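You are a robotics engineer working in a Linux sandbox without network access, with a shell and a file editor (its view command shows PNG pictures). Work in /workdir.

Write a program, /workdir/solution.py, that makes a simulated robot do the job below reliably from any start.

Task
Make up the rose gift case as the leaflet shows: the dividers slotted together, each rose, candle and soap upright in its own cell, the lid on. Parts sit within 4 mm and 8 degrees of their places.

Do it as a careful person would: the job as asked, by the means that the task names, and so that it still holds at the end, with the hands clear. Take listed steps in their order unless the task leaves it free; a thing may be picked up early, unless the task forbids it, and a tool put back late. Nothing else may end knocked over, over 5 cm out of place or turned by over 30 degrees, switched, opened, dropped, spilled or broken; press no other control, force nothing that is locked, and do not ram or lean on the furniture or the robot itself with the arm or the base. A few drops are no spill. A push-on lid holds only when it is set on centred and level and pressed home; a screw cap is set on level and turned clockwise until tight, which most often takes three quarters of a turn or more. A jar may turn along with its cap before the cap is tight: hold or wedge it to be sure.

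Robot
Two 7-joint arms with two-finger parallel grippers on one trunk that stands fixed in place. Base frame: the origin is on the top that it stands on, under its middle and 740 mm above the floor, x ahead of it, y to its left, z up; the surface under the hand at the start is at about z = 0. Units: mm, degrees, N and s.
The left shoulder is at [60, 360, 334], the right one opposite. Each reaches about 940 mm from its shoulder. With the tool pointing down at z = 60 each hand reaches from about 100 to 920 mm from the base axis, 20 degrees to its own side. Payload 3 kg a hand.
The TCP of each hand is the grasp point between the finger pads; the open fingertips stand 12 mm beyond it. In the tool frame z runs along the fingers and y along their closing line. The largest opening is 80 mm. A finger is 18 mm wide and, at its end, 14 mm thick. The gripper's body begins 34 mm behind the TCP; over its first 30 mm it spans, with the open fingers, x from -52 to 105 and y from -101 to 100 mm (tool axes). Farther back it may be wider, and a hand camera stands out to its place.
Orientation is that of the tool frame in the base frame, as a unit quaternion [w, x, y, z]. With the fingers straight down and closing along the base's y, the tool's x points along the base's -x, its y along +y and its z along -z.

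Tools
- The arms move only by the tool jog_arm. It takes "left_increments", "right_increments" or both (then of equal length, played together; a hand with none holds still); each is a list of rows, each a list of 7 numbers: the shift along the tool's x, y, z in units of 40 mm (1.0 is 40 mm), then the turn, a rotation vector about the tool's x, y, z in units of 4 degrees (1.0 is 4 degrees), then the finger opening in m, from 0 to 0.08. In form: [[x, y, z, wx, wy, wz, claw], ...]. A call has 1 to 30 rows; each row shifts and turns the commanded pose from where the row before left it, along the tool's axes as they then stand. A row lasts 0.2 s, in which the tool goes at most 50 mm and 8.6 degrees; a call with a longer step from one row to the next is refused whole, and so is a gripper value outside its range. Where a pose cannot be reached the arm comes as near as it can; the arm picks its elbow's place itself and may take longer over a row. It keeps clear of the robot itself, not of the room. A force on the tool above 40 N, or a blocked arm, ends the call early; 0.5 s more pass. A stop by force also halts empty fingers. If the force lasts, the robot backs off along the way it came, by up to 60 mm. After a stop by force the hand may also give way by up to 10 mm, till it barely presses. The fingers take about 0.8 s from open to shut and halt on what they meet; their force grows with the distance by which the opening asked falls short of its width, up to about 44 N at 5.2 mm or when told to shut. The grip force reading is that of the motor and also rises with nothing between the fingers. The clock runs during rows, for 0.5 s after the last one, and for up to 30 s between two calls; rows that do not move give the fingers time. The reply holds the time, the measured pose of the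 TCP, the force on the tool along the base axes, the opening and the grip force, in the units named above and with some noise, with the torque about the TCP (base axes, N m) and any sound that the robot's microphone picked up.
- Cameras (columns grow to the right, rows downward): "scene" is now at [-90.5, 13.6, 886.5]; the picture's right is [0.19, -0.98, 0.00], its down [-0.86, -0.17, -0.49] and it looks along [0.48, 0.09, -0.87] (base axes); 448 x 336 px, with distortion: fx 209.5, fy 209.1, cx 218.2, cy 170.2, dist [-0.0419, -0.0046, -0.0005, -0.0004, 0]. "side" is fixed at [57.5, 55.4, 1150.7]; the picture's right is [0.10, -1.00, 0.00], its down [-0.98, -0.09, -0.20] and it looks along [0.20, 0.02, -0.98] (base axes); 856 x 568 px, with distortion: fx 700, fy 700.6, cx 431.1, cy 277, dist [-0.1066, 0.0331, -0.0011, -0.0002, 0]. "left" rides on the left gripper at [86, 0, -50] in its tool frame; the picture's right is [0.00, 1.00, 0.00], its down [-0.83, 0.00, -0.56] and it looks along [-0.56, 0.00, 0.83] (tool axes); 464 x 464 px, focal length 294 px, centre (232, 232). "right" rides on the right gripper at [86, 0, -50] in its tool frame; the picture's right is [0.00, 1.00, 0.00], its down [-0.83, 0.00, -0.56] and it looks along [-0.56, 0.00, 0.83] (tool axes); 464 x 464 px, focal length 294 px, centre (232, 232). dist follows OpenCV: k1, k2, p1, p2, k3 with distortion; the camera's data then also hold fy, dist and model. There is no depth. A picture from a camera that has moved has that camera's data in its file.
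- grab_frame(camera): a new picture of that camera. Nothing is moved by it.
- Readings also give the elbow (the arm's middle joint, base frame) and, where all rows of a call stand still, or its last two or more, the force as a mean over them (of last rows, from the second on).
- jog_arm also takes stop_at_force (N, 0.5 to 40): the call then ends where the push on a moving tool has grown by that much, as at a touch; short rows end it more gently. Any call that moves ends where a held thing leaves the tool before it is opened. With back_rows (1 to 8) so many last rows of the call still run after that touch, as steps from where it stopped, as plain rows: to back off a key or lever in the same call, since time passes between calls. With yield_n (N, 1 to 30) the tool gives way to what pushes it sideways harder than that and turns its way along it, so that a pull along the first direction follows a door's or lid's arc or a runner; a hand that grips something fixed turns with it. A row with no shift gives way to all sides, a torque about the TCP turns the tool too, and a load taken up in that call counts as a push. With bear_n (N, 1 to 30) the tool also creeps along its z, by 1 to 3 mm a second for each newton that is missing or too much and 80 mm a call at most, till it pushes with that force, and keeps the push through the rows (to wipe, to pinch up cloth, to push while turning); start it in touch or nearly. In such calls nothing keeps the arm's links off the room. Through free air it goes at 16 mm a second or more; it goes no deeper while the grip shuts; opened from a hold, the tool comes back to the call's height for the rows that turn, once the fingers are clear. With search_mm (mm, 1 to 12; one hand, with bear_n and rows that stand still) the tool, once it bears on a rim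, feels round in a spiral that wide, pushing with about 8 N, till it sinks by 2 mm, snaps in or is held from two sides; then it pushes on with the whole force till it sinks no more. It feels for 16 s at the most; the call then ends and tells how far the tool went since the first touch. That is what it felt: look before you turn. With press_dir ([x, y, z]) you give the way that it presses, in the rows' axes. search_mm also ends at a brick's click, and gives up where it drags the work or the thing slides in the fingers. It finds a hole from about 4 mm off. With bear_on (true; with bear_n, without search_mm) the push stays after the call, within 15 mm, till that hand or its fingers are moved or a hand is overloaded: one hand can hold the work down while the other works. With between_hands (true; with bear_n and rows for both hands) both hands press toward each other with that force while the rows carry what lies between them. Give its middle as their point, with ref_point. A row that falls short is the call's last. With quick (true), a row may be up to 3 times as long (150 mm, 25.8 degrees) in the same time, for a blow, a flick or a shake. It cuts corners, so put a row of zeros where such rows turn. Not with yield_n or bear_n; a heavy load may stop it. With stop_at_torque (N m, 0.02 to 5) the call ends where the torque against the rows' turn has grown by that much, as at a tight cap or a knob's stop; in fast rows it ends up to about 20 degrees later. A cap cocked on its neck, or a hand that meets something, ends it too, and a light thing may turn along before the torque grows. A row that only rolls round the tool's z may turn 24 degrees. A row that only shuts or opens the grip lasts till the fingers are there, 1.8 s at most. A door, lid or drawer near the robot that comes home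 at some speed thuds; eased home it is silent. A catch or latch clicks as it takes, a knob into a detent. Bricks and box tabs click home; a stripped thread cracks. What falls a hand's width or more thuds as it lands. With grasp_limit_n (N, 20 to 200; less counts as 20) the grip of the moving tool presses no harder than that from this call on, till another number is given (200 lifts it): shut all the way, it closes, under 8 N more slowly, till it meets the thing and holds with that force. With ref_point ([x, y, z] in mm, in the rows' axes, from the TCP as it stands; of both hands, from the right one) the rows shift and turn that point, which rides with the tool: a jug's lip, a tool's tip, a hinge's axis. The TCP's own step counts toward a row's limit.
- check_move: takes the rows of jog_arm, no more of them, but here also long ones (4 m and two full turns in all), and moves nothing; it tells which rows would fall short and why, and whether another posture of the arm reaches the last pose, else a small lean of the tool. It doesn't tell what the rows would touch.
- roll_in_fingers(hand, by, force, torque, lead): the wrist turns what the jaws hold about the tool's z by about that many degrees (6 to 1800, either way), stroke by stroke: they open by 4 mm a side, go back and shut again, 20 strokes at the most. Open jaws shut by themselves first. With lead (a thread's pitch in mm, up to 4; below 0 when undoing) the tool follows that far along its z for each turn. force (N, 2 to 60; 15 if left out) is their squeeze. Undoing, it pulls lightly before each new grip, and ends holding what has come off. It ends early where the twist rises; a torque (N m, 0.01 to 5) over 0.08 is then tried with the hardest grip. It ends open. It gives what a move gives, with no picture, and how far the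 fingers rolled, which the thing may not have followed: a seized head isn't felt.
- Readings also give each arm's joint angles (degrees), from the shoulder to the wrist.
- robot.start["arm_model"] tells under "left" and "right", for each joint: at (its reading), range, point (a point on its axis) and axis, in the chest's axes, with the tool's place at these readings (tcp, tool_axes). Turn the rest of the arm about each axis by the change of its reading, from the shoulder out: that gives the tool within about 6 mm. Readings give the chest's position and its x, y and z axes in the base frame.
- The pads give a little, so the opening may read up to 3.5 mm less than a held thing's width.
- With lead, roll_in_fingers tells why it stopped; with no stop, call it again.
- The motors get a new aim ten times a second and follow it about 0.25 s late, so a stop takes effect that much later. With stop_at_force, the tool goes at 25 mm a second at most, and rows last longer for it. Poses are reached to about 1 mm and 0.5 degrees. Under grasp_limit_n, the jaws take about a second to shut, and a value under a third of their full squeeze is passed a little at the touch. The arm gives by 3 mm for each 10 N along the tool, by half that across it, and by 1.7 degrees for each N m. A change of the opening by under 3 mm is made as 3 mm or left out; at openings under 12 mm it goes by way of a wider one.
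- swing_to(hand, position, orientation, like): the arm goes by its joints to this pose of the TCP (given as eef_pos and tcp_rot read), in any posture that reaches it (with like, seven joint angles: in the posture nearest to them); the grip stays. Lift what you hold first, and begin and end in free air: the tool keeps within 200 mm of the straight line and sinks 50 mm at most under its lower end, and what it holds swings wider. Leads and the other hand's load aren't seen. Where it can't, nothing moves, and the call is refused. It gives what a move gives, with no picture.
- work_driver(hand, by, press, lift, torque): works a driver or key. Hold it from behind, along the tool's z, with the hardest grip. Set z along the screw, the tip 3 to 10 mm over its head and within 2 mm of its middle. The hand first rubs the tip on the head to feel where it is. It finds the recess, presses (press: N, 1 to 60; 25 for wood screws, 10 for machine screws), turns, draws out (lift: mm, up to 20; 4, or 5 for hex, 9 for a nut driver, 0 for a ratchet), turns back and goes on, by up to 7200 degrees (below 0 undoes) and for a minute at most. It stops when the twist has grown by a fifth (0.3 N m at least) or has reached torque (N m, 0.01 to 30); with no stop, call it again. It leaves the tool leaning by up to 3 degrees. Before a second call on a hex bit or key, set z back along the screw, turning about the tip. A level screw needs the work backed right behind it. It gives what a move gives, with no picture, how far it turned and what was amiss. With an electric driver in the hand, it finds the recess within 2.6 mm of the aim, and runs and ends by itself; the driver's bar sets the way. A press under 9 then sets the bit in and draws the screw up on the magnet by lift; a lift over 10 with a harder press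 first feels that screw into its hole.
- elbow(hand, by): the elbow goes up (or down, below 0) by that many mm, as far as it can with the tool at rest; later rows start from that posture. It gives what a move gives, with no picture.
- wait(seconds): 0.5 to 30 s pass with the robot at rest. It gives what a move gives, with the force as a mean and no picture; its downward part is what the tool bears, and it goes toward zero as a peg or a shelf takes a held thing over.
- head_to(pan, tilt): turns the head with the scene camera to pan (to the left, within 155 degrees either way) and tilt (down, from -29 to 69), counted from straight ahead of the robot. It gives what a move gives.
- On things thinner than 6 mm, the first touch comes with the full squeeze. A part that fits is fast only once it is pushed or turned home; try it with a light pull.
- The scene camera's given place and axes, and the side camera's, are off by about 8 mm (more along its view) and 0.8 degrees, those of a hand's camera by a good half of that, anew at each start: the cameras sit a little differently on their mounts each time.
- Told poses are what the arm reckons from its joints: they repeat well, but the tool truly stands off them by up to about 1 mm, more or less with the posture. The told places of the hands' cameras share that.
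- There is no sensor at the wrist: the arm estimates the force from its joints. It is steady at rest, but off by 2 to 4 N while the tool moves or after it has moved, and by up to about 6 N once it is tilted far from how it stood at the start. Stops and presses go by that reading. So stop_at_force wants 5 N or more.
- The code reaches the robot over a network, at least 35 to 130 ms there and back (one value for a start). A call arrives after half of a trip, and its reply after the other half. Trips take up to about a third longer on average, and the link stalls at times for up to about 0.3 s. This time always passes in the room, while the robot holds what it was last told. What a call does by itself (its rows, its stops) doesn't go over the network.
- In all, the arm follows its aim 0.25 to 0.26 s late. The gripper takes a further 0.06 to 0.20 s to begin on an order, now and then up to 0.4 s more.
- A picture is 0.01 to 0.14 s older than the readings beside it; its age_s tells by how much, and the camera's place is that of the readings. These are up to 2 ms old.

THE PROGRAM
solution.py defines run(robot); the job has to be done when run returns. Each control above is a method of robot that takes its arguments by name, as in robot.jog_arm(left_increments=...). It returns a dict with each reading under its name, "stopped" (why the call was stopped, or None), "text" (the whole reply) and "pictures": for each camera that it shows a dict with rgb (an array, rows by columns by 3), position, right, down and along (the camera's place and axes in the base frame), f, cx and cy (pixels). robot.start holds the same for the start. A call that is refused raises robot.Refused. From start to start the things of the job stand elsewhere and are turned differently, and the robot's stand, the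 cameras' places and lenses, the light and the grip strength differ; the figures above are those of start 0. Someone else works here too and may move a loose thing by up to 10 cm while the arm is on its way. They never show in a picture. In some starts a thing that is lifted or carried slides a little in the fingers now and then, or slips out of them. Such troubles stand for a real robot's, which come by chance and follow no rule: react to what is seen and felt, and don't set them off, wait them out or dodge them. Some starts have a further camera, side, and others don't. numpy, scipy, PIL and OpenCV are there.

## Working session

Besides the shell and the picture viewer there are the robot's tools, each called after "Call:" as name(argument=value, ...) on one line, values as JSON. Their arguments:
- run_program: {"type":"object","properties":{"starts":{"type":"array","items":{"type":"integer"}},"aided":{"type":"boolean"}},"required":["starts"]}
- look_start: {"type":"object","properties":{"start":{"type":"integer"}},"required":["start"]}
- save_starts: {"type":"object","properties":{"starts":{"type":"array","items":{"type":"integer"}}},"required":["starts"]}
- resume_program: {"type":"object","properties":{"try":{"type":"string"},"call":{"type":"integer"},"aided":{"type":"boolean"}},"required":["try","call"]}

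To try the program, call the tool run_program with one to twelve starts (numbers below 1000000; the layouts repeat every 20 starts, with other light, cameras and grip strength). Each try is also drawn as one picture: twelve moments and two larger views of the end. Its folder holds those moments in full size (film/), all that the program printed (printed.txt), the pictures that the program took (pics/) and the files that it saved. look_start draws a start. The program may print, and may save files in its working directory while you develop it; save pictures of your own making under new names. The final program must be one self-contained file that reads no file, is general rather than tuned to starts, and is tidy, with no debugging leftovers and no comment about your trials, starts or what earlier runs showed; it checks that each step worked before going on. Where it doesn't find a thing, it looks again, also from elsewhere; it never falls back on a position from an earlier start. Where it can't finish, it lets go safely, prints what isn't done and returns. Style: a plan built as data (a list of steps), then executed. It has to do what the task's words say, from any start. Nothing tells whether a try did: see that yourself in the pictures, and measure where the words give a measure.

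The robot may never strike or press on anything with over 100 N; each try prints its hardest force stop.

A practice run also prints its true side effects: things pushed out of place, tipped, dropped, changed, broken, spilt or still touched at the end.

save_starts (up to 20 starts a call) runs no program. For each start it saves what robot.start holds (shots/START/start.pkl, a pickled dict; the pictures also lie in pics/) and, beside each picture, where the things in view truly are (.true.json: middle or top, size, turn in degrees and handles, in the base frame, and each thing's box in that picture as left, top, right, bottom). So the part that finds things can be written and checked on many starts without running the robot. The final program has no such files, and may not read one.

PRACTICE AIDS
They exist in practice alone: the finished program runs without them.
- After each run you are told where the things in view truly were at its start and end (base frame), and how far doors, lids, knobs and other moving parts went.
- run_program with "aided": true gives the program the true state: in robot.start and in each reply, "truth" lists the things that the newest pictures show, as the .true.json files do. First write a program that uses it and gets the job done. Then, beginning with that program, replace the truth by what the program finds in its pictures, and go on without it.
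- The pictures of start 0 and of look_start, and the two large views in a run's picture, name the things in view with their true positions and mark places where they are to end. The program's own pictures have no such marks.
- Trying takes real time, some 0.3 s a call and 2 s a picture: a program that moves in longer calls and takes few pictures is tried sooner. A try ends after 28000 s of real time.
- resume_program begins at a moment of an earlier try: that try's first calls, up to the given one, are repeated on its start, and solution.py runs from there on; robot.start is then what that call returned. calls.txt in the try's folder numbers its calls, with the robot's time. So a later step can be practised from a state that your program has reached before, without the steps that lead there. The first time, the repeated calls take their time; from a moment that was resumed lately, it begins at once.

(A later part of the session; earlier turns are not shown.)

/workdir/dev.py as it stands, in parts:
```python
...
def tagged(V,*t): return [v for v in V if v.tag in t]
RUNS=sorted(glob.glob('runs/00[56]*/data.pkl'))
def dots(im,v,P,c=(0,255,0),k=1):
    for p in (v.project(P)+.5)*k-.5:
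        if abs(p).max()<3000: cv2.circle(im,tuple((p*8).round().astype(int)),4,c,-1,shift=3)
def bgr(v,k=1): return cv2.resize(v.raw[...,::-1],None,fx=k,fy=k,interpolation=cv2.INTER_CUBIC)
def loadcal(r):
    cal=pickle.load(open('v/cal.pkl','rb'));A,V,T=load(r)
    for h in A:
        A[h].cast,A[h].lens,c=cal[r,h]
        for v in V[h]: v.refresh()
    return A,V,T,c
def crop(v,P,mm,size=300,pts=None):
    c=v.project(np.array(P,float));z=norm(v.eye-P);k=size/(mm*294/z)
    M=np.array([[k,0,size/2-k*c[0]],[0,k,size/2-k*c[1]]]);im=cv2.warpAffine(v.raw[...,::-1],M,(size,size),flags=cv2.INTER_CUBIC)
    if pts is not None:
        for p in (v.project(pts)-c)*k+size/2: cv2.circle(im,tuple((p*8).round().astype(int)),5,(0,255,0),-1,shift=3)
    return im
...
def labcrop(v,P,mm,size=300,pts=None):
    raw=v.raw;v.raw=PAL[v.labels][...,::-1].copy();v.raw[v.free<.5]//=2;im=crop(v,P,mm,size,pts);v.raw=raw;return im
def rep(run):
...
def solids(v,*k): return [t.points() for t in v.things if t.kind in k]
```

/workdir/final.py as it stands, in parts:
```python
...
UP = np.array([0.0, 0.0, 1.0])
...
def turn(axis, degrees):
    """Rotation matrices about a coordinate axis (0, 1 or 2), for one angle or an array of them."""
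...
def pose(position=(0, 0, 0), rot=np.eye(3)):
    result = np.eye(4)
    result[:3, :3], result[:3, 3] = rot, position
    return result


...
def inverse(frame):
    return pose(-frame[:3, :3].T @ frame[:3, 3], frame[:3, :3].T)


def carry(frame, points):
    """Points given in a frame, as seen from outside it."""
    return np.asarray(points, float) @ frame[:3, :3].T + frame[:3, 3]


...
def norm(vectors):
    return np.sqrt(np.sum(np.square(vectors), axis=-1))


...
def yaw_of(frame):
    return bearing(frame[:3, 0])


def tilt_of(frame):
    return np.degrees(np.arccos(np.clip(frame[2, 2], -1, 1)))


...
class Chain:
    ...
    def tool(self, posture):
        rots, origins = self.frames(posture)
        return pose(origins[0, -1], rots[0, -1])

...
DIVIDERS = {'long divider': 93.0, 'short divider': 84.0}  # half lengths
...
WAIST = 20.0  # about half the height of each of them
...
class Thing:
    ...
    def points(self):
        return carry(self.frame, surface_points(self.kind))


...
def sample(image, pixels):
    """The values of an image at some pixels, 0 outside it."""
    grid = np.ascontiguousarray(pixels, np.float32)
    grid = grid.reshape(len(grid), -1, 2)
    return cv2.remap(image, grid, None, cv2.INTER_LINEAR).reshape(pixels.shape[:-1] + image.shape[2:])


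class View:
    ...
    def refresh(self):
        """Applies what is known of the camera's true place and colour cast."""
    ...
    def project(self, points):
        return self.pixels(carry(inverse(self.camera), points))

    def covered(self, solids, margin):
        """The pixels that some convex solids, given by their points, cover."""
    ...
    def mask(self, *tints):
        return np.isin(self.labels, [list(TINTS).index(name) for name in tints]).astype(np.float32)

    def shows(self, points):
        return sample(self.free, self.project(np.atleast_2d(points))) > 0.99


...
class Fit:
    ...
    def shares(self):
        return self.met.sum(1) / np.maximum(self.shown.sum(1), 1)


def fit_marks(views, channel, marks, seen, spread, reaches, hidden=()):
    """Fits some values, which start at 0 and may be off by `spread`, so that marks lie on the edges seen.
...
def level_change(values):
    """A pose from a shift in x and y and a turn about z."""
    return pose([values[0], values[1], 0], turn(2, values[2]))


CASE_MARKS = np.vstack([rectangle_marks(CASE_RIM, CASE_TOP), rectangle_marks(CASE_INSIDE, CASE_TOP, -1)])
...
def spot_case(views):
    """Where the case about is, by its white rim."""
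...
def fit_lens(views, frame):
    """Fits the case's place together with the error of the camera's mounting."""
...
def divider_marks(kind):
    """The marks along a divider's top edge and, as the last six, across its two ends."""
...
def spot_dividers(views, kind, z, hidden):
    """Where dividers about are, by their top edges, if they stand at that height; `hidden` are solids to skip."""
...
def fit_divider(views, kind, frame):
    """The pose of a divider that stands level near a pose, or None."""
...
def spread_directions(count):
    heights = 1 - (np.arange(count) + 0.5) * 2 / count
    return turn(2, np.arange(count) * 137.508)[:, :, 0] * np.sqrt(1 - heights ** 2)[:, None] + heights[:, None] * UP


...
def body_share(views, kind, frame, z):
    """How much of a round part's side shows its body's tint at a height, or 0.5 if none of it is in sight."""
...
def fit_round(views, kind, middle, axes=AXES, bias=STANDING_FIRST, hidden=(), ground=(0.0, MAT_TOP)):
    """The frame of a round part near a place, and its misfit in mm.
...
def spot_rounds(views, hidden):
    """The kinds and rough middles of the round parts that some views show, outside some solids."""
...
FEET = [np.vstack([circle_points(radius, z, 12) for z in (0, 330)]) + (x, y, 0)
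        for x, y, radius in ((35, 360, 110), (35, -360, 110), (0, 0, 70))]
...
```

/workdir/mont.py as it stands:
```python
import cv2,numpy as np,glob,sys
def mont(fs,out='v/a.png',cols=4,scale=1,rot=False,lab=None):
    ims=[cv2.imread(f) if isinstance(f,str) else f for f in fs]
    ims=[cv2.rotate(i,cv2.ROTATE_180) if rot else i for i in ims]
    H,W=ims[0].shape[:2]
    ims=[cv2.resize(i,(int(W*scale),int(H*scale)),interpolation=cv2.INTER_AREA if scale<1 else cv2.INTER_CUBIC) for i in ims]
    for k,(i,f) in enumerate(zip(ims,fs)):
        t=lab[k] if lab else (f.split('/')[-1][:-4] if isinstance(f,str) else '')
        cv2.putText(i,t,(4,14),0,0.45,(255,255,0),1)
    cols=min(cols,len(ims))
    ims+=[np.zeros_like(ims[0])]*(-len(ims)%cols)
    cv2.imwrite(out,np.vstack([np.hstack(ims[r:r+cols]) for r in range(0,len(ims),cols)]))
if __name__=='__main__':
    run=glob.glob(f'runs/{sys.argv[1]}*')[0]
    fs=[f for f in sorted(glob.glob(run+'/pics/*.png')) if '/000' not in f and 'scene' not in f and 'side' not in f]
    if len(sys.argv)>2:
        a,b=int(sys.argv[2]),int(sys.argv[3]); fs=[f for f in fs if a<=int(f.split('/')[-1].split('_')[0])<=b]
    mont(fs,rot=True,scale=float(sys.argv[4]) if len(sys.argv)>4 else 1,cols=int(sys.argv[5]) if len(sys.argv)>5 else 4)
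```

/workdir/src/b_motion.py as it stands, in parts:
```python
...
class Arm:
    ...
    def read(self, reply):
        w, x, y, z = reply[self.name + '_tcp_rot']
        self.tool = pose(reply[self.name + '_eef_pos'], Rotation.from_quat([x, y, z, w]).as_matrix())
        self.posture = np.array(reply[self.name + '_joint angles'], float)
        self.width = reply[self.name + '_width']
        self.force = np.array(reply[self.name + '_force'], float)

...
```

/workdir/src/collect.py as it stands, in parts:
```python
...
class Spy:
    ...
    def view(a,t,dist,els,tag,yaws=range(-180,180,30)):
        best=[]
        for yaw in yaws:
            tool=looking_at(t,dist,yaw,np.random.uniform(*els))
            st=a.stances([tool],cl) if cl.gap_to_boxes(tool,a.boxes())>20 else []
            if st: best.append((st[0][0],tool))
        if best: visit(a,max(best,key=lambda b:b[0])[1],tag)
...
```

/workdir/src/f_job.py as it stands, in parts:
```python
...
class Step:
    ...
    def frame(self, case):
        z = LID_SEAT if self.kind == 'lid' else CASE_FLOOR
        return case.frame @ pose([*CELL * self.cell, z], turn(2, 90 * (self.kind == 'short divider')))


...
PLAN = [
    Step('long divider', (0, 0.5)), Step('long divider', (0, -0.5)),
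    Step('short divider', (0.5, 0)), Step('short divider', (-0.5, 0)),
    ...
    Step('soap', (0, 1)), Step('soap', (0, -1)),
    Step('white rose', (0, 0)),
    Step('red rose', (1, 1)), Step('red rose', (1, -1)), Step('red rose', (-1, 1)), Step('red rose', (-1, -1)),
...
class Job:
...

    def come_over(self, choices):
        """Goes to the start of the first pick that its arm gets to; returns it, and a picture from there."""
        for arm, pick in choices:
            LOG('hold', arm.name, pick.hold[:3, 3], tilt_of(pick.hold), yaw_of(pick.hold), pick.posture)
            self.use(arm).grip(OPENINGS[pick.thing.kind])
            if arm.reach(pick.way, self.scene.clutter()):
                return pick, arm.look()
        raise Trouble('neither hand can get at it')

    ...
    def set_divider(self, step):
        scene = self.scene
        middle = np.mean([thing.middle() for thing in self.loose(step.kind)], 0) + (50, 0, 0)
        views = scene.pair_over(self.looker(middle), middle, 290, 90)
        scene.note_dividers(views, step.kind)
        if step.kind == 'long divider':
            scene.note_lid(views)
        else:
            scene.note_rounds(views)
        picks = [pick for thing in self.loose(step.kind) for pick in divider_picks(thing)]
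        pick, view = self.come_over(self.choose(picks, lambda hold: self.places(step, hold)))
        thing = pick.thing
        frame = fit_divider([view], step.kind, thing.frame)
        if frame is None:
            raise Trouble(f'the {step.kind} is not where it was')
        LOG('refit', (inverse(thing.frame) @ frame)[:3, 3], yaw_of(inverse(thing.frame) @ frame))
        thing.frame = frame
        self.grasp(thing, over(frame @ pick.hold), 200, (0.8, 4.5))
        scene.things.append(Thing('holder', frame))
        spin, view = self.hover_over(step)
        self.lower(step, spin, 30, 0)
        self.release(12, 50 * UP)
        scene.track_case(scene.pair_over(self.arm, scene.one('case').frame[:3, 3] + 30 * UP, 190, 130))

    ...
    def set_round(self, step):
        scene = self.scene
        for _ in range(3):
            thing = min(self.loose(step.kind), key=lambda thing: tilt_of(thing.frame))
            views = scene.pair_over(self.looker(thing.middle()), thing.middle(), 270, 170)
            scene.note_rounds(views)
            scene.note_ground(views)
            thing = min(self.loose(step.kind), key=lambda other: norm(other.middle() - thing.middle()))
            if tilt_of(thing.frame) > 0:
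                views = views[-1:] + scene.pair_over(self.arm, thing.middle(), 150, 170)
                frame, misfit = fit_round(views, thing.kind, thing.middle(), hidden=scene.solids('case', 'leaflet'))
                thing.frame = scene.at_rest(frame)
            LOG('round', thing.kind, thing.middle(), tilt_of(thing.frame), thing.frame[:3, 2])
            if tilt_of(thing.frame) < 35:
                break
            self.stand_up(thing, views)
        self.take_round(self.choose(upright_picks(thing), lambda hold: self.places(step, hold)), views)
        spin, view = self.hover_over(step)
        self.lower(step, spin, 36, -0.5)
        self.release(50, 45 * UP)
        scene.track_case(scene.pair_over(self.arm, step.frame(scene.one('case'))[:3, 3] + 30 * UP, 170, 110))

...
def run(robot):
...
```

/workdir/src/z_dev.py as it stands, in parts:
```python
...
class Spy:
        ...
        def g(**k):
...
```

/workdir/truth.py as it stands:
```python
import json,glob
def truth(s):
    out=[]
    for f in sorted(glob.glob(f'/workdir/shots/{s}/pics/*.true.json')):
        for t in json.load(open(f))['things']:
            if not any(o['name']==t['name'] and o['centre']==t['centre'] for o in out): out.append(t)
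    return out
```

```bash
cd /workdir && cat > t1.py <<'E'
exec(open('dev.py').read())
ims=[];lab=[]
for run,k,kind in(('009_start7',40,'short divider'),('009_start2',18,'long divider'),('009_start4',18,'short divider')):
    v=rep(run)[k]
    th=min([t for t in v.things if t.kind==kind],key=lambda t:norm(t.frame[:2,3]-v.tool[:2,3]))
    frame=th.frame;marks=divider_marks(kind)
    for used, reaches in ((marks[:-6], (7, 4, 2)), (marks, (10, 5, 2, 2))):
        fit = fit_marks([v], 'blue', used, lambda x, view: inverse(view.camera) @ frame @ level_change(x),[10, 10, 5], reaches)
        frame = frame @ level_change(fit.values);print(run,fit.values,fit.met.sum(),fit.shown.sum(),fit.met[0,-6:],fit.shown[0,-6:])
    im=bgr(v,1);P=carry(frame,marks[:,:3])
    dots(im,v,P[fit.met[0]]);dots(im,v,P[fit.shown[0]&~fit.met[0]],(0,0,255));ims+=[im];lab.append(run)
for run,ks in(('009_start4',(8,9)),('009_start13',(0,))):
    for k in ks: ims.append(bgr(rep(run)[k]));lab.append(f'{run} {k}')
mont(ims,cols=3,lab=lab)
E
python3 t1.py
```

```text
009_start7 [ 0.02  2.22 -0.41] 43 43 [ True  True  True  True  True  True] [ True  True  True  True  True  True]
009_start7 [ 0.26 -0.    0.  ] 47 50 [ True  True  True False False False] [ True  True  True  True  True  True]
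009_start2 [ 0.    0.98 -0.04] 72 72 [ True  True  True  True  True  True] [ True  True  True  True  True  True]
009_start2 [-0.64 -0.   -0.  ] 75 78 [ True  True  True False False False] [ True  True  True  True  True  True]
009_start4 [ 0.    0.07 -1.14] 45 45 [ True  True  True  True  True  True] [ True  True  True  True  True  True]
009_start4 [ 1.75 -0.01  0.  ] 48 50 [False False False False  True  True] [False False  True  True  True  True]
```

View /workdir/v/a.png

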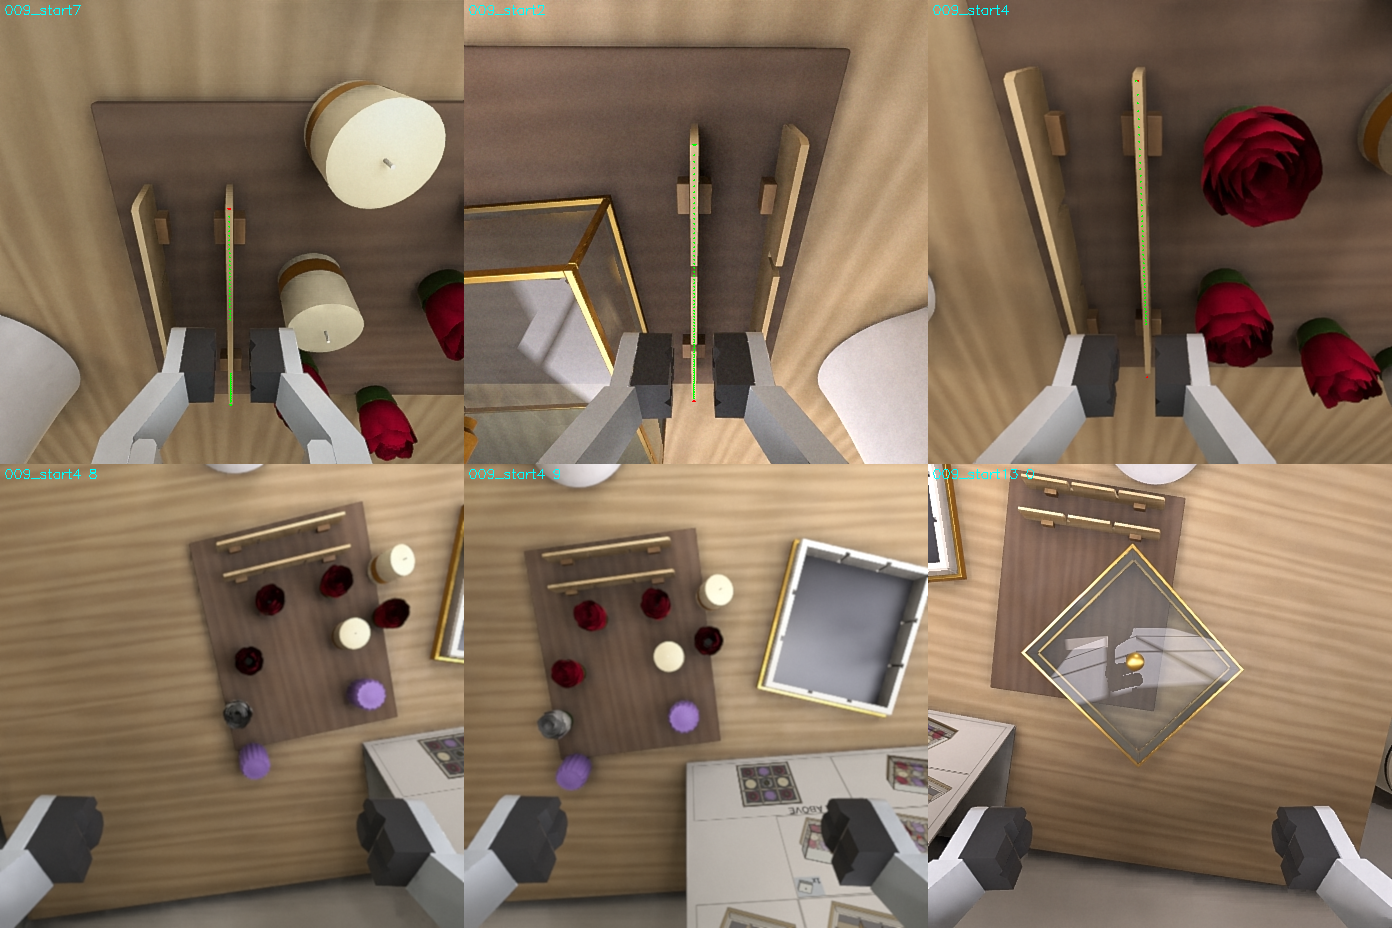

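```bash
cd /workdir && cat > t1.py <<'E'
exec(open('dev.py').read())
ims=[];lab=[]
for run,ks in(('009_start7',(47,48,49,50)),('009_start4',(25,26,27,28))):
    for k in ks:
        v=rep(run)[k];im=bgr(v);ims.append(im[:464]);lab.append(f'{run} {k}')
mont(ims,cols=4,lab=lab)
E
python3 t1.py
```

```text
(no output)
```

View /workdir/v/a.png

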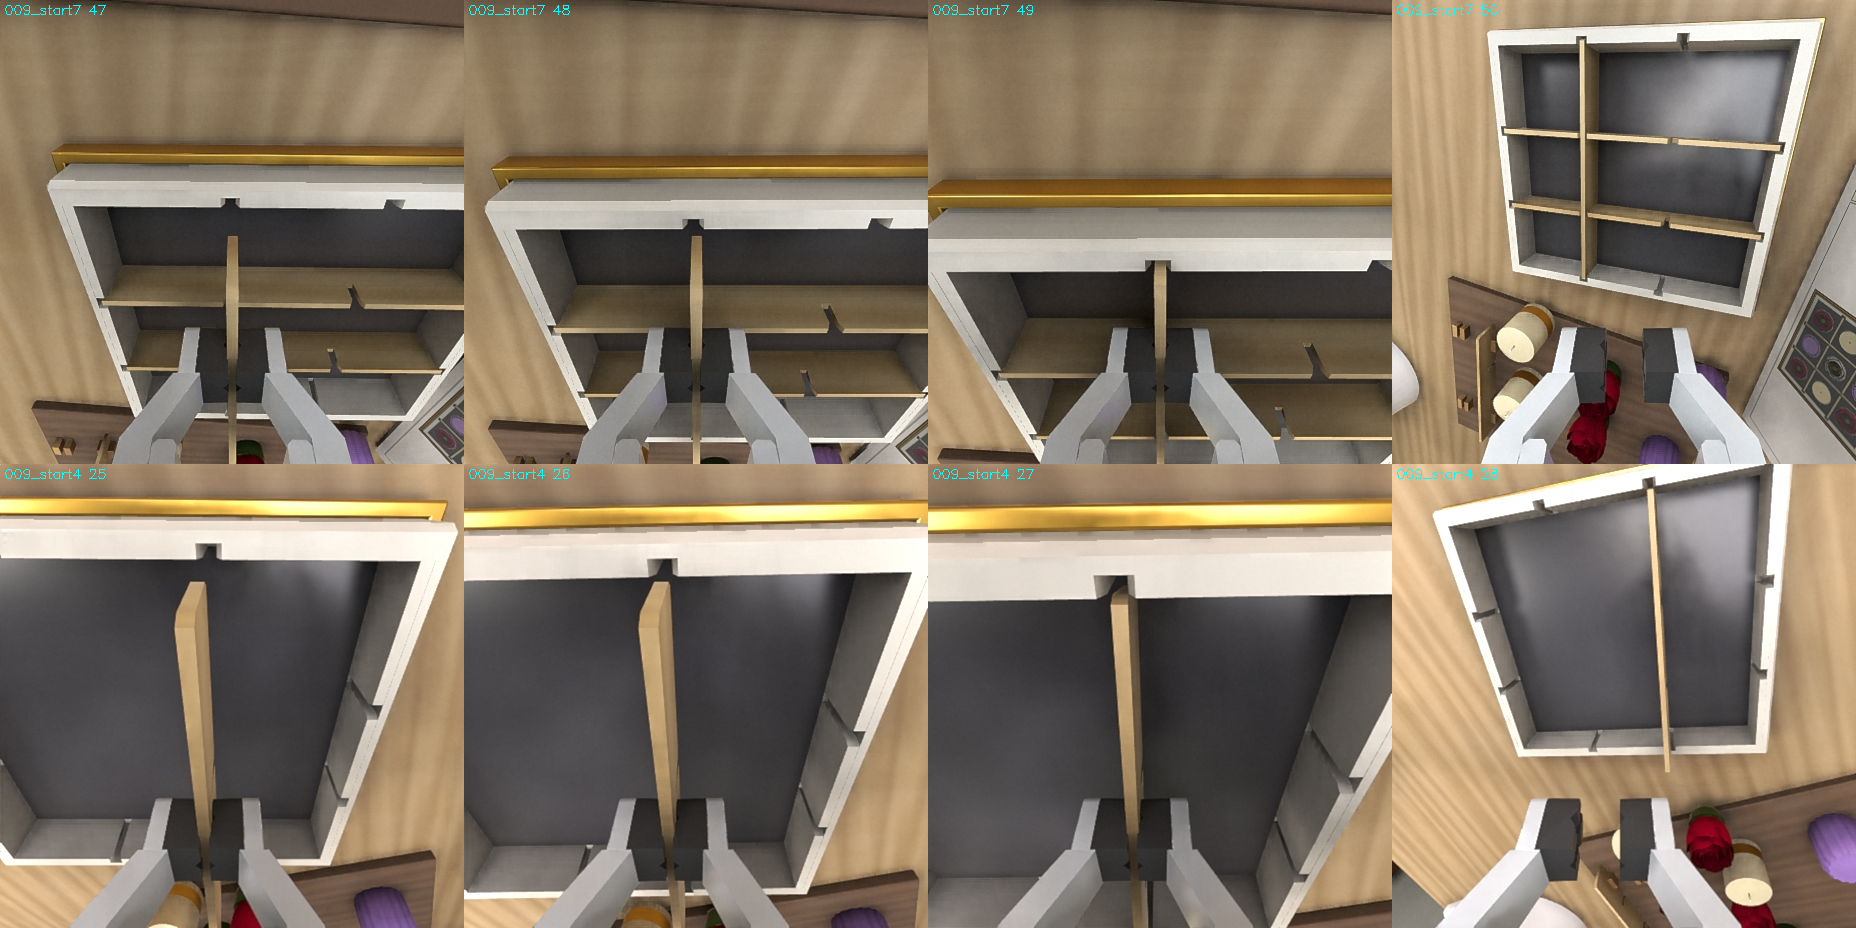

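```bash
cd /workdir && cat > t1.py <<'E'
exec(open('dev.py').read())
ims=[];lab=[]
def rect(v,F,x0,x1,k=14,side=1):
    xs=np.arange(x0,x1,1/k);zs=np.arange(30,-4,-1/k)
    P=np.stack(np.broadcast_arrays(xs[None,:],side*1.5,zs[:,None]),-1)
    im=sample(v.raw[...,::-1].copy(),v.project(carry(F,P)))
    for x in range(int(x0)+1,int(x1)+1):
        if x%5==0: cv2.line(im,(int((x-x0)*k),0),(int((x-x0)*k),8),(255,255,0));cv2.putText(im,str(x),(int((x-x0)*k),30),0,.4,(255,255,0))
    for z in range(0,30,5): cv2.line(im,(0,int((30-z)*k)),(8,int((30-z)*k)),(255,255,0))
    return im
for run,k,kind in(('009_start7',44,'short divider'),('009_start4',22,'short divider'),('009_start2',22,'long divider'),('009_start2',23,'long divider'),('009_start7',19,'long divider'),('009_start2',33,'short divider')):
    v=rep(run)[k]
    ths=sorted([t for t in v.things if t.kind==kind],key=lambda t:norm(t.frame[:2,3]-v.tool[:2,3]))
    F=[t for t in ths if abs(carry(inverse(t.frame),v.tool[:3,3])[1])>20][0].frame
    e=carry(inverse(F),v.eye)
    if e[0]<0: F=F@pose(rot=turn(2,180));e=carry(inverse(F),v.eye)
    h=DIVIDERS[kind];ims.append(rect(v,F,h-25,h+8,side=np.sign(e[1])));lab.append(f'{run} {k} {e.round()}')
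mont(ims,cols=3,lab=lab)
E
python3 t1.py
```

```text
(no output)
```

View /workdir/v/a.png

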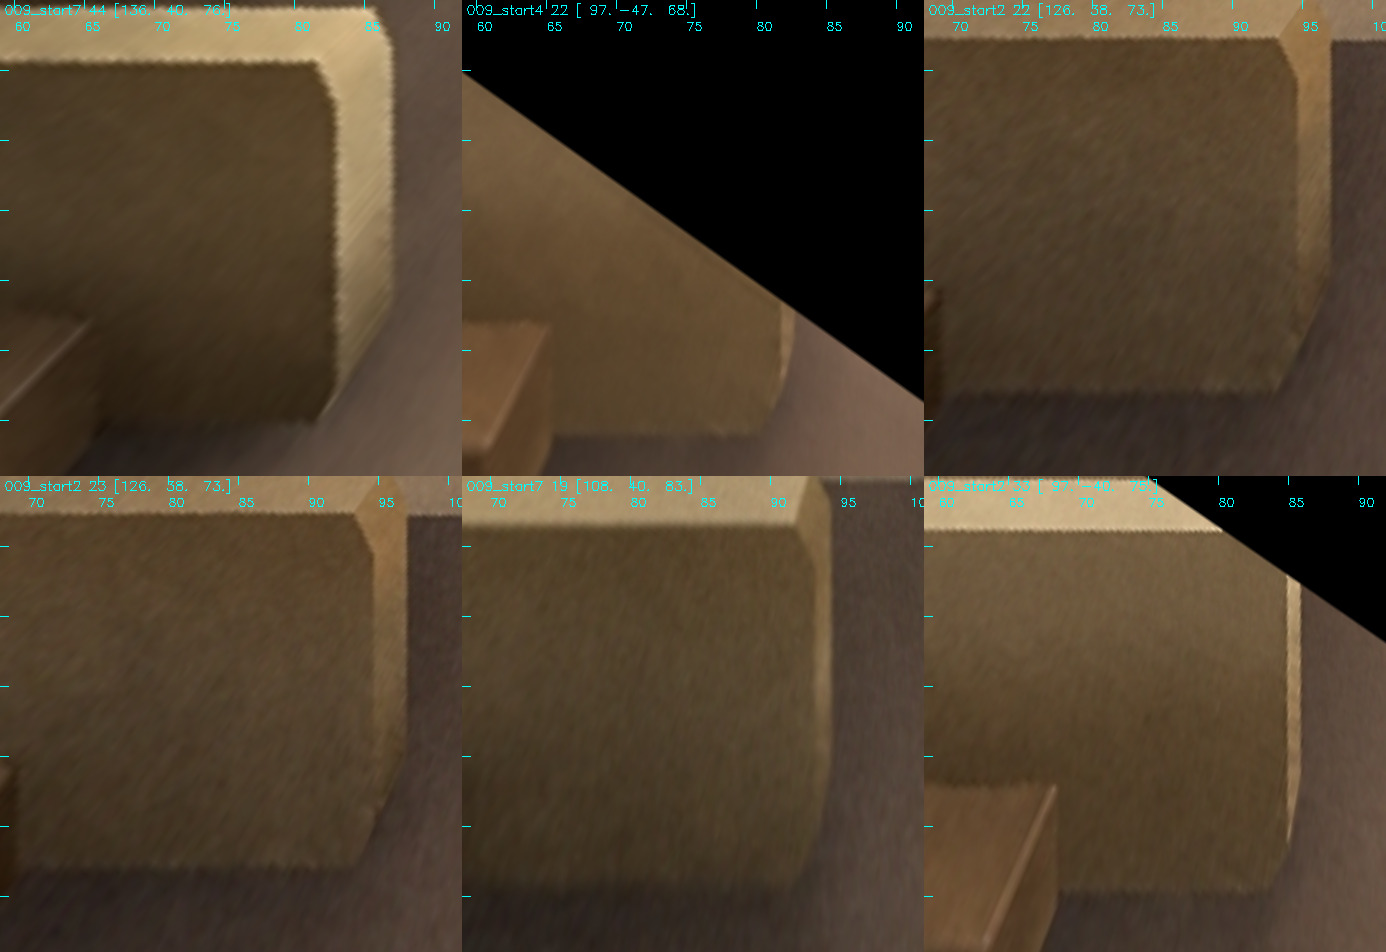

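```bash
cd /workdir && cat > t1.py <<'E'
exec(open('dev.py').read())
V=rep('009_start13');ims=[];lab=[]
views=V[11:16];print([v.arm.name for v in views],views[0].arm.lens)
for v in views: v.arm.lens=np.zeros(6);v.refresh()
f0=spot_case(views[:2]);print(f0[:3,3],yaw_of(f0))
frame,lens,fit=fit_lens(views,f0);print(frame[:3,3],yaw_of(frame),lens,fit.shares())
for i,v in enumerate(views):
    v.arm.lens=lens;v.refresh();im=bgr(v);P=carry(frame,CASE_MARKS[:,:3]);dots(im,v,P[fit.met[i]]);dots(im,v,P[fit.shown[i]&~fit.met[i]],(0,0,255));ims.append(im);lab.append(str(v.n))
V=rep('009_start4')
for k in (0,1,2): ims.append(bgr(V[k]));lab.append(f'4:{k}')
vs=V[0:2];S=[t.points() for t in V[16].things if t.kind in('case','lid','leaflet')]
for f in spot_dividers(vs,'long divider',8,S+FEET): print(f[:3,3],yaw_of(f),fit_divider(vs,'long divider',f))
mont(ims,cols=4,lab=lab,scale=.9)
E
python3 t1.py
```

```text
['right', 'right', 'right', 'right', 'right'] [0. 0. 0. 0. 0. 0.]
[240.  -2.   0.] 14.999999999999998
[236.36 -15.18   0.  ] 15.005568590043016 [ 1.    0.23 -8.67  0.73 -0.95 -0.88] [0.4  0.59 0.6  0.54 0.39]
[245.  337.5   8. ] 80.0 None
[205.  342.5   8. ] 80.0 None
[210.  367.5   8. ] 80.0 None
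```

View /workdir/v/a.png

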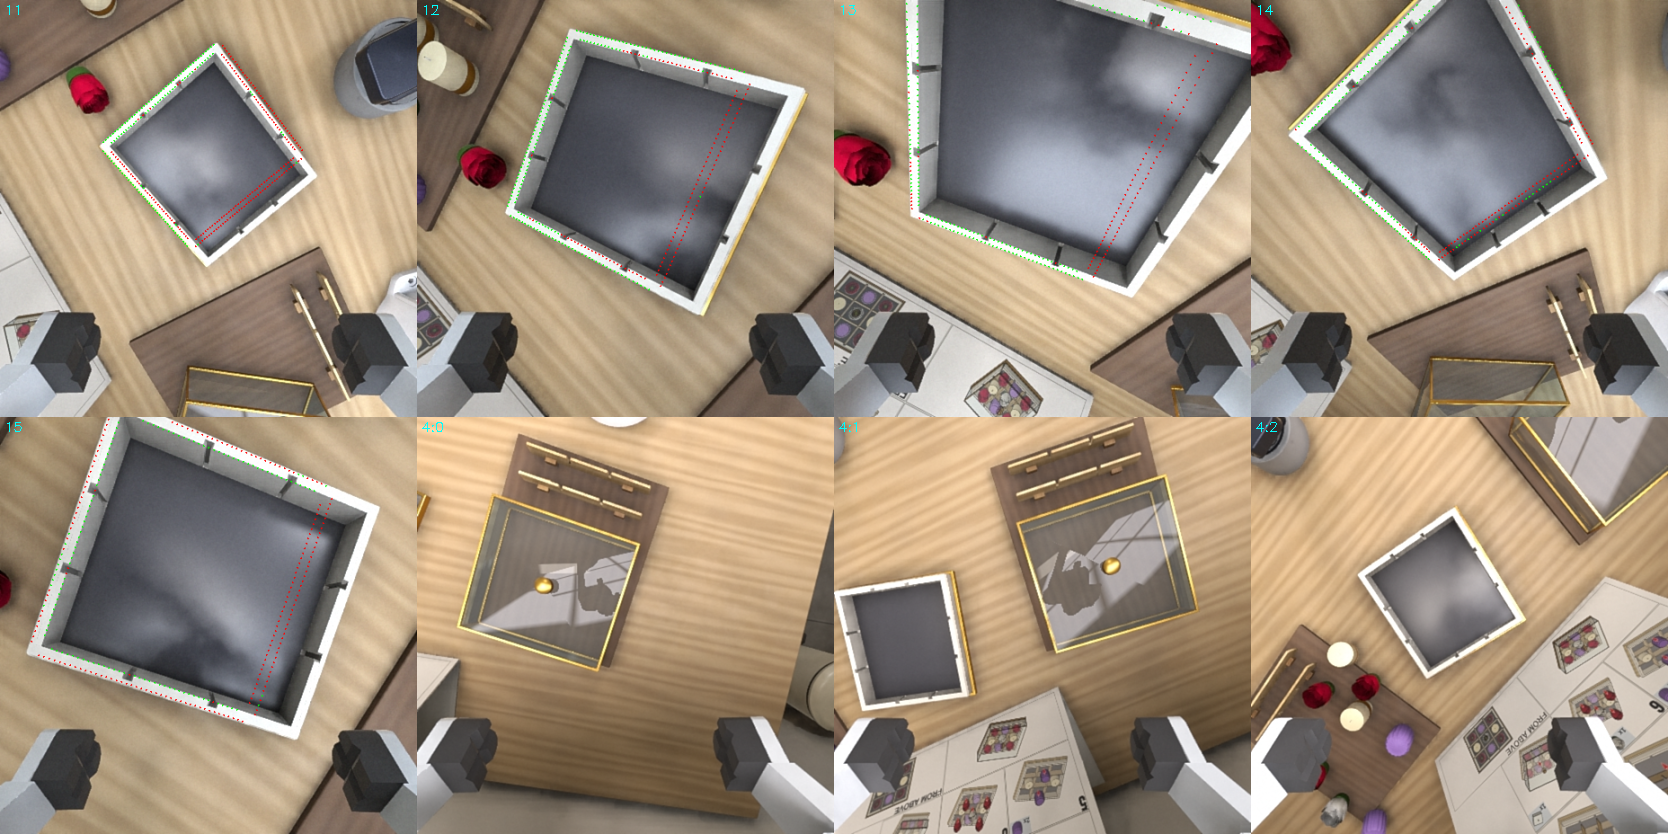

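```bash
cd /workdir && cat > t1.py <<'E'
exec(open('dev.py').read())
ims=[];lab=[]
for run,ks in(('009_start7',(8,9)),('009_start7',(52,53)),('009_start2',(8,9)),('009_start2',(52,53)),('009_start4',(8,9)),('009_start4',(16,17))):
    V=rep(run);vs=[V[k] for k in ks];hid=solids(V[16],'case','lid','leaflet')+FEET
    print(run,ks,vs[0].arm.cast)
    for kind,m in spot_rounds(vs,hid):
        if kind in('candle','white rose'):
            f,mis=fit_round(vs,kind,m,hidden=hid)
            print('  ',kind,m,f is not None and (carry(f,WAIST*UP),round(tilt_of(f)),round(mis,2),round(body_share(vs,kind,f,28),2)))
    C=[t for v in V[ks[0]:ks[0]+1] for t in v.truth if 'candle' in t['name']]
    c=np.array(max(C,key=lambda t:t['centre'][1])['centre'])
    for v in vs: ims+=[crop(v,c,110,220),labcrop(v,c,110,220)];lab+=[run[4:]+f' {v.n}','']
mont(ims,cols=8,lab=lab)
E
python3 t1.py
```

```text
009_start7 (8, 9) [ 0.1  -1.99]
   candle [ 309. -254.   26.] (array([ 311.83, -258.28,   29.89]), 5, np.float64(1.0), np.float64(0.4))
   white rose [ 468. -344.   26.] (array([ 466.46, -345.46,   26.95]), 16, np.float64(1.1), np.float64(0.94))
   candle [ 312. -161.   26.] (array([ 318.24, -168.74,   29.45]), 5, np.float64(1.4), np.float64(0.19))
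   white rose [ 552. -776.   26.] False
   white rose [ 450. -761.   26.] False
   white rose [ 483. -764.   26.] False
   white rose [ 414. -755.   26.] False
009_start7 (52, 53) [-1.88  1.84]
   white rose [ 465. -347.   26.] (array([ 466.03, -345.94,   28.99]), 8, np.float64(0.37), np.float64(0.94))
   candle [ 312. -260.   26.] (array([ 310.72, -258.69,   28.42]), 0, np.float64(0.55), np.float64(0.5))
   candle [ 318. -164.   26.] (array([ 317.9 , -170.  ,   28.62]), 0, np.float64(0.65), np.float64(0.1))
   candle [ 291. -737.   26.] False
   candle [ 708. -305.   26.] False
   candle [ 252. -728.   26.] False
   candle [ 705. -272.   26.] False
009_start2 (8, 9) [ 1.99 -0.78]
   candle [ 336. -314.   26.] (array([ 337.34, -314.56,   32.02]), 9, np.float64(1.45), np.float64(0.5))
   white rose [ 492. -404.   26.] (array([ 492.41, -403.36,   29.06]), 12, np.float64(1.11), np.float64(0.95))
   white rose [ 318. -182.   26.] (array([ 319.06, -185.61,   28.84]), 21, np.float64(1.32), np.float64(0.5))
   candle [ 282. -458.   26.] False
009_start2 (52, 53) [-0.64  1.95]
   white rose [ 498. -410.   26.] (array([ 491.73, -404.67,   28.19]), 0, np.float64(0.71), np.float64(0.96))
   candle [ 339. -314.   26.] (array([ 338.02, -315.02,   28.78]), 0, np.float64(0.44), np.float64(0.5))
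   candle [ 315. -179.   26.] (array([ 317.89, -192.84,   26.07]), 17, np.float64(0.26), np.float64(0.03))
   candle [ 120. -782.   26.] False
   candle [ 657. -197.   26.] False
   candle [ 606. -212.   26.] False
   candle [ 708. -377.   26.] False
009_start4 (8, 9) [ 0.36 -1.13]
   white rose [ 450. -425.   26.] (array([ 451.11, -422.  ,   28.05]), 0, np.float64(1.2), np.float64(0.92))
   candle [ 366. -254.   26.] (array([ 372.09, -258.53,   31.85]), 12, np.float64(1.19), np.float64(0.75))
   candle [ 288. -182.   26.] (array([ 289.72, -190.59,   23.51]), 13, np.float64(1.46), np.float64(0.06))
009_start4 (16, 17) [ 0.36 -1.13]
   candle [ 372. -254.   26.] (array([ 372.29, -257.78,   28.14]), 0, np.float64(0.96), np.float64(0.12))
   white rose [ 453. -428.   26.] (array([ 451.25, -421.86,   27.99]), 0, np.float64(0.5), np.float64(0.96))
   candle [ 288. -179.   26.] (array([ 291.54, -192.84,   27.13]), 24, np.float64(0.39), np.float64(0.03))
   candle [ 600. -245.   26.] False
```

View /workdir/v/a.png

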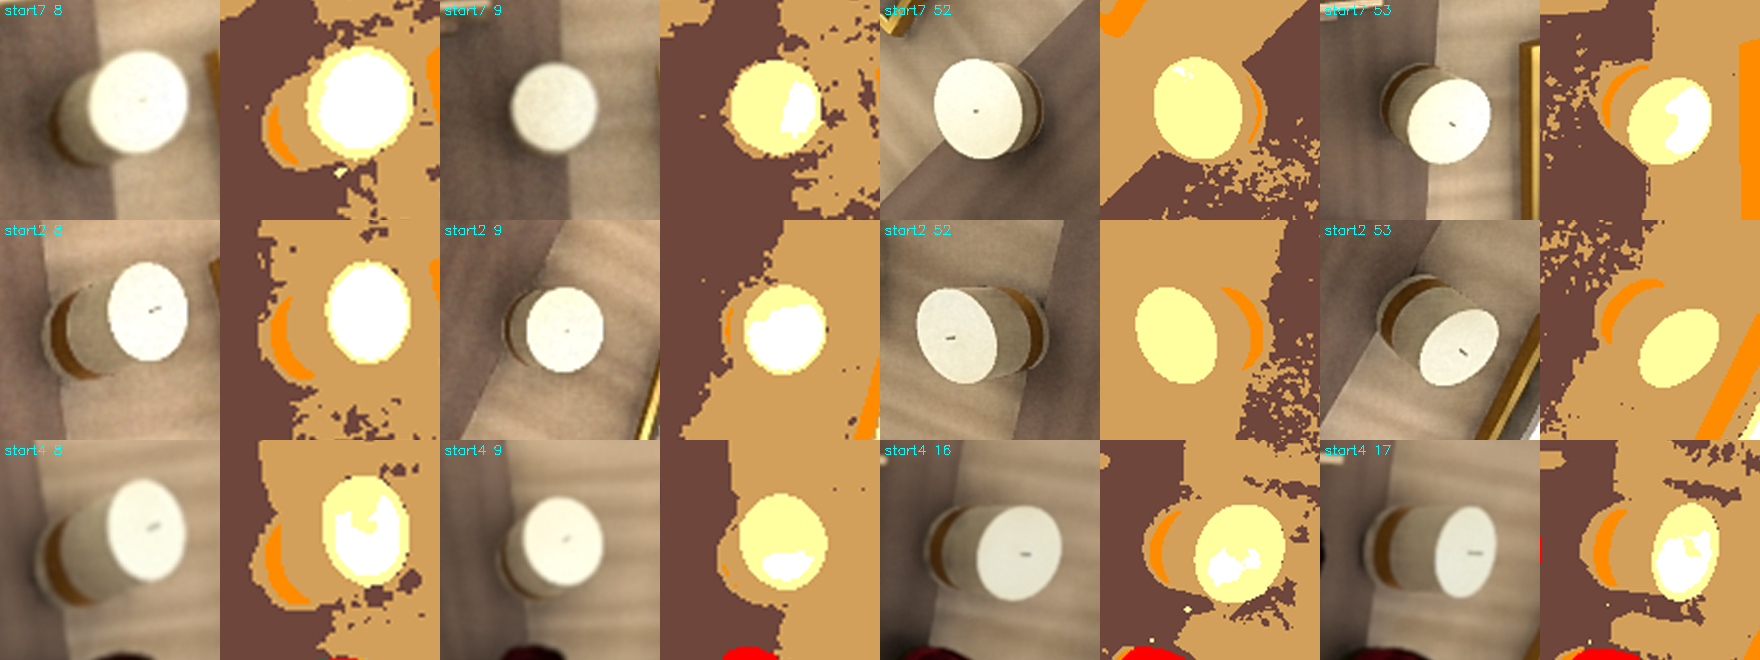

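```bash
cd /workdir && cat > sets.py <<'E'
exec(open('dev.py').read())
KN={'rose bloom':'rose','round soap':'soap','votive candle':'candle'}
def sets():
    """(name, views, hidden, truth rounds)"""
    for r in RUNS:
        A,V,T,c=loadcal(r)
        tr=[(KN[n],np.array(t['centre']),t.get('tilt',0)) for n in KN for t in T.get(n,[])]
        R=V['right'];tags=[]
        for v in R:
            if v.tag not in tags: tags.append(v.tag)
        hid=[Thing('case',c).points()]+FEET
        yield r[5:-9],R,tags,hid,tr
if __name__=='__main__':
    for n,R,tags,hid,tr in sets(): print(n,[(t,len(tagged(R,t))) for t in tags])
E
python3 sets.py 2>&1 | cut -c1-250 | head -14
```

```text
005_start13 [('survey', 2), ('case', 5), ('item', 6)]
005_start8 [('survey', 2), ('case', 5), ('item', 7), ('divider', 1)]
006_start0 [('survey', 3), ('case', 4), ('item', 6), ('divider', 1)]
006_start10 [('survey', 3), ('case', 4), ('item', 6), ('divider', 1)]
006_start11 [('survey', 3), ('case', 4), ('item', 6), ('divider', 1)]
006_start14 [('survey', 3), ('case', 4), ('item', 6)]
006_start15 [('survey', 3), ('case', 4), ('item', 6)]
006_start18 [('survey', 3), ('case', 4), ('item', 8), ('divider', 1)]
006_start2 [('survey', 3), ('case', 4), ('item', 6)]
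006_start4 [('survey', 3), ('case', 4), ('item', 6)]
006_start5 [('survey', 3), ('case', 4), ('item', 7), ('divider', 1)]
006_start9 [('survey', 3), ('case', 4), ('item', 6)]
```

```bash
cd /workdir && cat > sets.py <<'E'
exec(open('dev.py').read())
import json,re
from truth import truth
KN={'rose bloom':'rose','round soap':'soap','votive candle':'candle'}
def rounds_of(L): return [(KN[t['name']],np.array(t['centre']),t.get('tilt',0)) for t in L if t['name'] in KN]
def sets():
    """(name, views, hidden, truth rounds)"""
    for r in RUNS:
        A,V,T,c=loadcal(r);tr=rounds_of([t for L in T.values() for t in L]);R=V['right'];hid=[Thing('case',c).points()]+FEET
        yield r[5:-9]+' survey',tagged(R,'survey')[:2],hid,tr
    for run in sorted(glob.glob('runs/009*/data.pkl')+glob.glob('runs/01[0-2]*/data.pkl')):
        run=run[5:-9];V=rep(run);tags=[d['tag'] for d in V];n=len(tags)
        if '13' in run[4:] and run[:3]=='009': continue
        tr=rounds_of(truth(int(run.split('start')[1])%20))
        k0=[k for k in range(n) if 'set_' in tags[k]][0];hid=solids(V[k0],'case','lid','leaflet')+FEET
        yield run+' survey',[V[k] for k in range(n) if tags[k].endswith('prepare/survey') and V[k].arm.name=='right'][:2],hid,tr
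        first=min([k for k in range(n) if 'take_round' in tags[k]]+[n])
        ks=[k for k in range(first-1) if tags[k].endswith('pair_over') and tags[k+1].endswith('pair_over') and (k+2>=n or 'come_over' in tags[k+2]) and V[k].eye[1]<-120]
        for k in ks: yield f'{run} {k}',[V[k],V[k+1]],hid,tr
E
cat > t1.py <<'E'
exec(open('sets.py').read())
rows=[]
for name,vs,hid,tr in sets():
    for kind,m in spot_rounds(vs,hid):
        if kind not in('candle','white rose'): continue
        t=min(tr,key=lambda t:norm(t[1][:2]-m[:2]))
        if norm(t[1][:2]-m[:2])>25: continue
        tint=[];sat=[];tex=[];gold=0;green=0;br=[]
        for v in vs:
            if not v.shows(m)[0]: continue
            reg=v.covered([m+24*spread_directions(60)],0)>0;big=v.covered([m+32*spread_directions(60)],0)>0
            pale=(cv2.erode(v.mask('white','wax'),np.ones((5,5)))>0)&reg
            s=v.rgb.max(-1)>246;sat+=list(s[pale]);tint+=list(v.tint[pale&~s][:,1]-v.arm.cast[1])
            L=np.log(v.blue+10);g=np.abs(L-cv2.GaussianBlur(L,(0,0),1.5));tex+=list(g[pale]);gold+=v.mask('gold')[big].sum()/big.sum();green+=v.mask('green')[big].sum()/big.sum()
            br+=list(v.blue[pale]/np.median(v.blue[v.mask('wood')>0]))
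        rows.append((t[0],round(t[2]),len(sat),round(np.mean(sat),2),round(np.median(tint),1) if tint else None,round(100*np.median(tex),1),round(gold,2),round(green,2),round(np.median(br),2),name))
for k in('candle','rose'):
    R=[r for r in rows if r[0]==k];print(k,len(R))
    for i,n in((3,'sat'),(4,'tint'),(5,'tex'),(6,'gold'),(7,'green'),(8,'bright')):
        x=np.array([r[i] for r in R if r[i] is not None],float);print('  ',n,np.nanpercentile(x,[0,5,50,95,100]))
    for r in R:
        if r[1]>40: print('  ',*r)
E
python3 t1.py 2>&1 | tail -30
```

```text
numpy/_core/fromnumeric.py:3860: RuntimeWarning: Mean of empty slice.
  return _methods._mean(a, axis=axis, dtype=dtype,
numpy/_core/_methods.py:144: RuntimeWarning: invalid value encountered in scalar divide
  ret = ret.dtype.type(ret / rcount)
candle 45
   sat [0.   0.   0.41 0.98 0.99]
   tint [-19.   -18.74 -13.1   -7.72  -4.  ]
   tex [0.2  0.2  0.4  0.68 1.2 ]
   gold [0.   0.   0.03 0.14 0.23]
   green [0. 0. 0. 0. 0.]
   bright [1.56 1.77 2.24 2.57 2.67]
   candle 69 1018 0.3 -15.1 1.2 0.23 0.0 1.61 005_start8 survey
rose 25
   sat [0. 0. 0. 0. 0.]
   tint [-6.7  -5.99 -3.5  -2.01 -1.2 ]
   tex [1.3  1.68 4.1  4.99 5.  ]
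   gold [0.   0.   0.   0.04 0.04]
   green [0.   0.   0.01 0.23 0.25]
   bright [0.51 0.55 0.79 2.06 2.33]
   rose 78 811 0.0 -1.2 1.3 0.0 0.19 2.33 006_start0 survey
   rose 78 861 0.0 -3.5 1.5 0.0 0.21 2.17 006_start9 survey
   rose 78 0 nan None nan 0.02 0.23 nan 009_start2 survey
   rose 78 0 nan None nan 0.02 0.25 nan 009_start2 30
```

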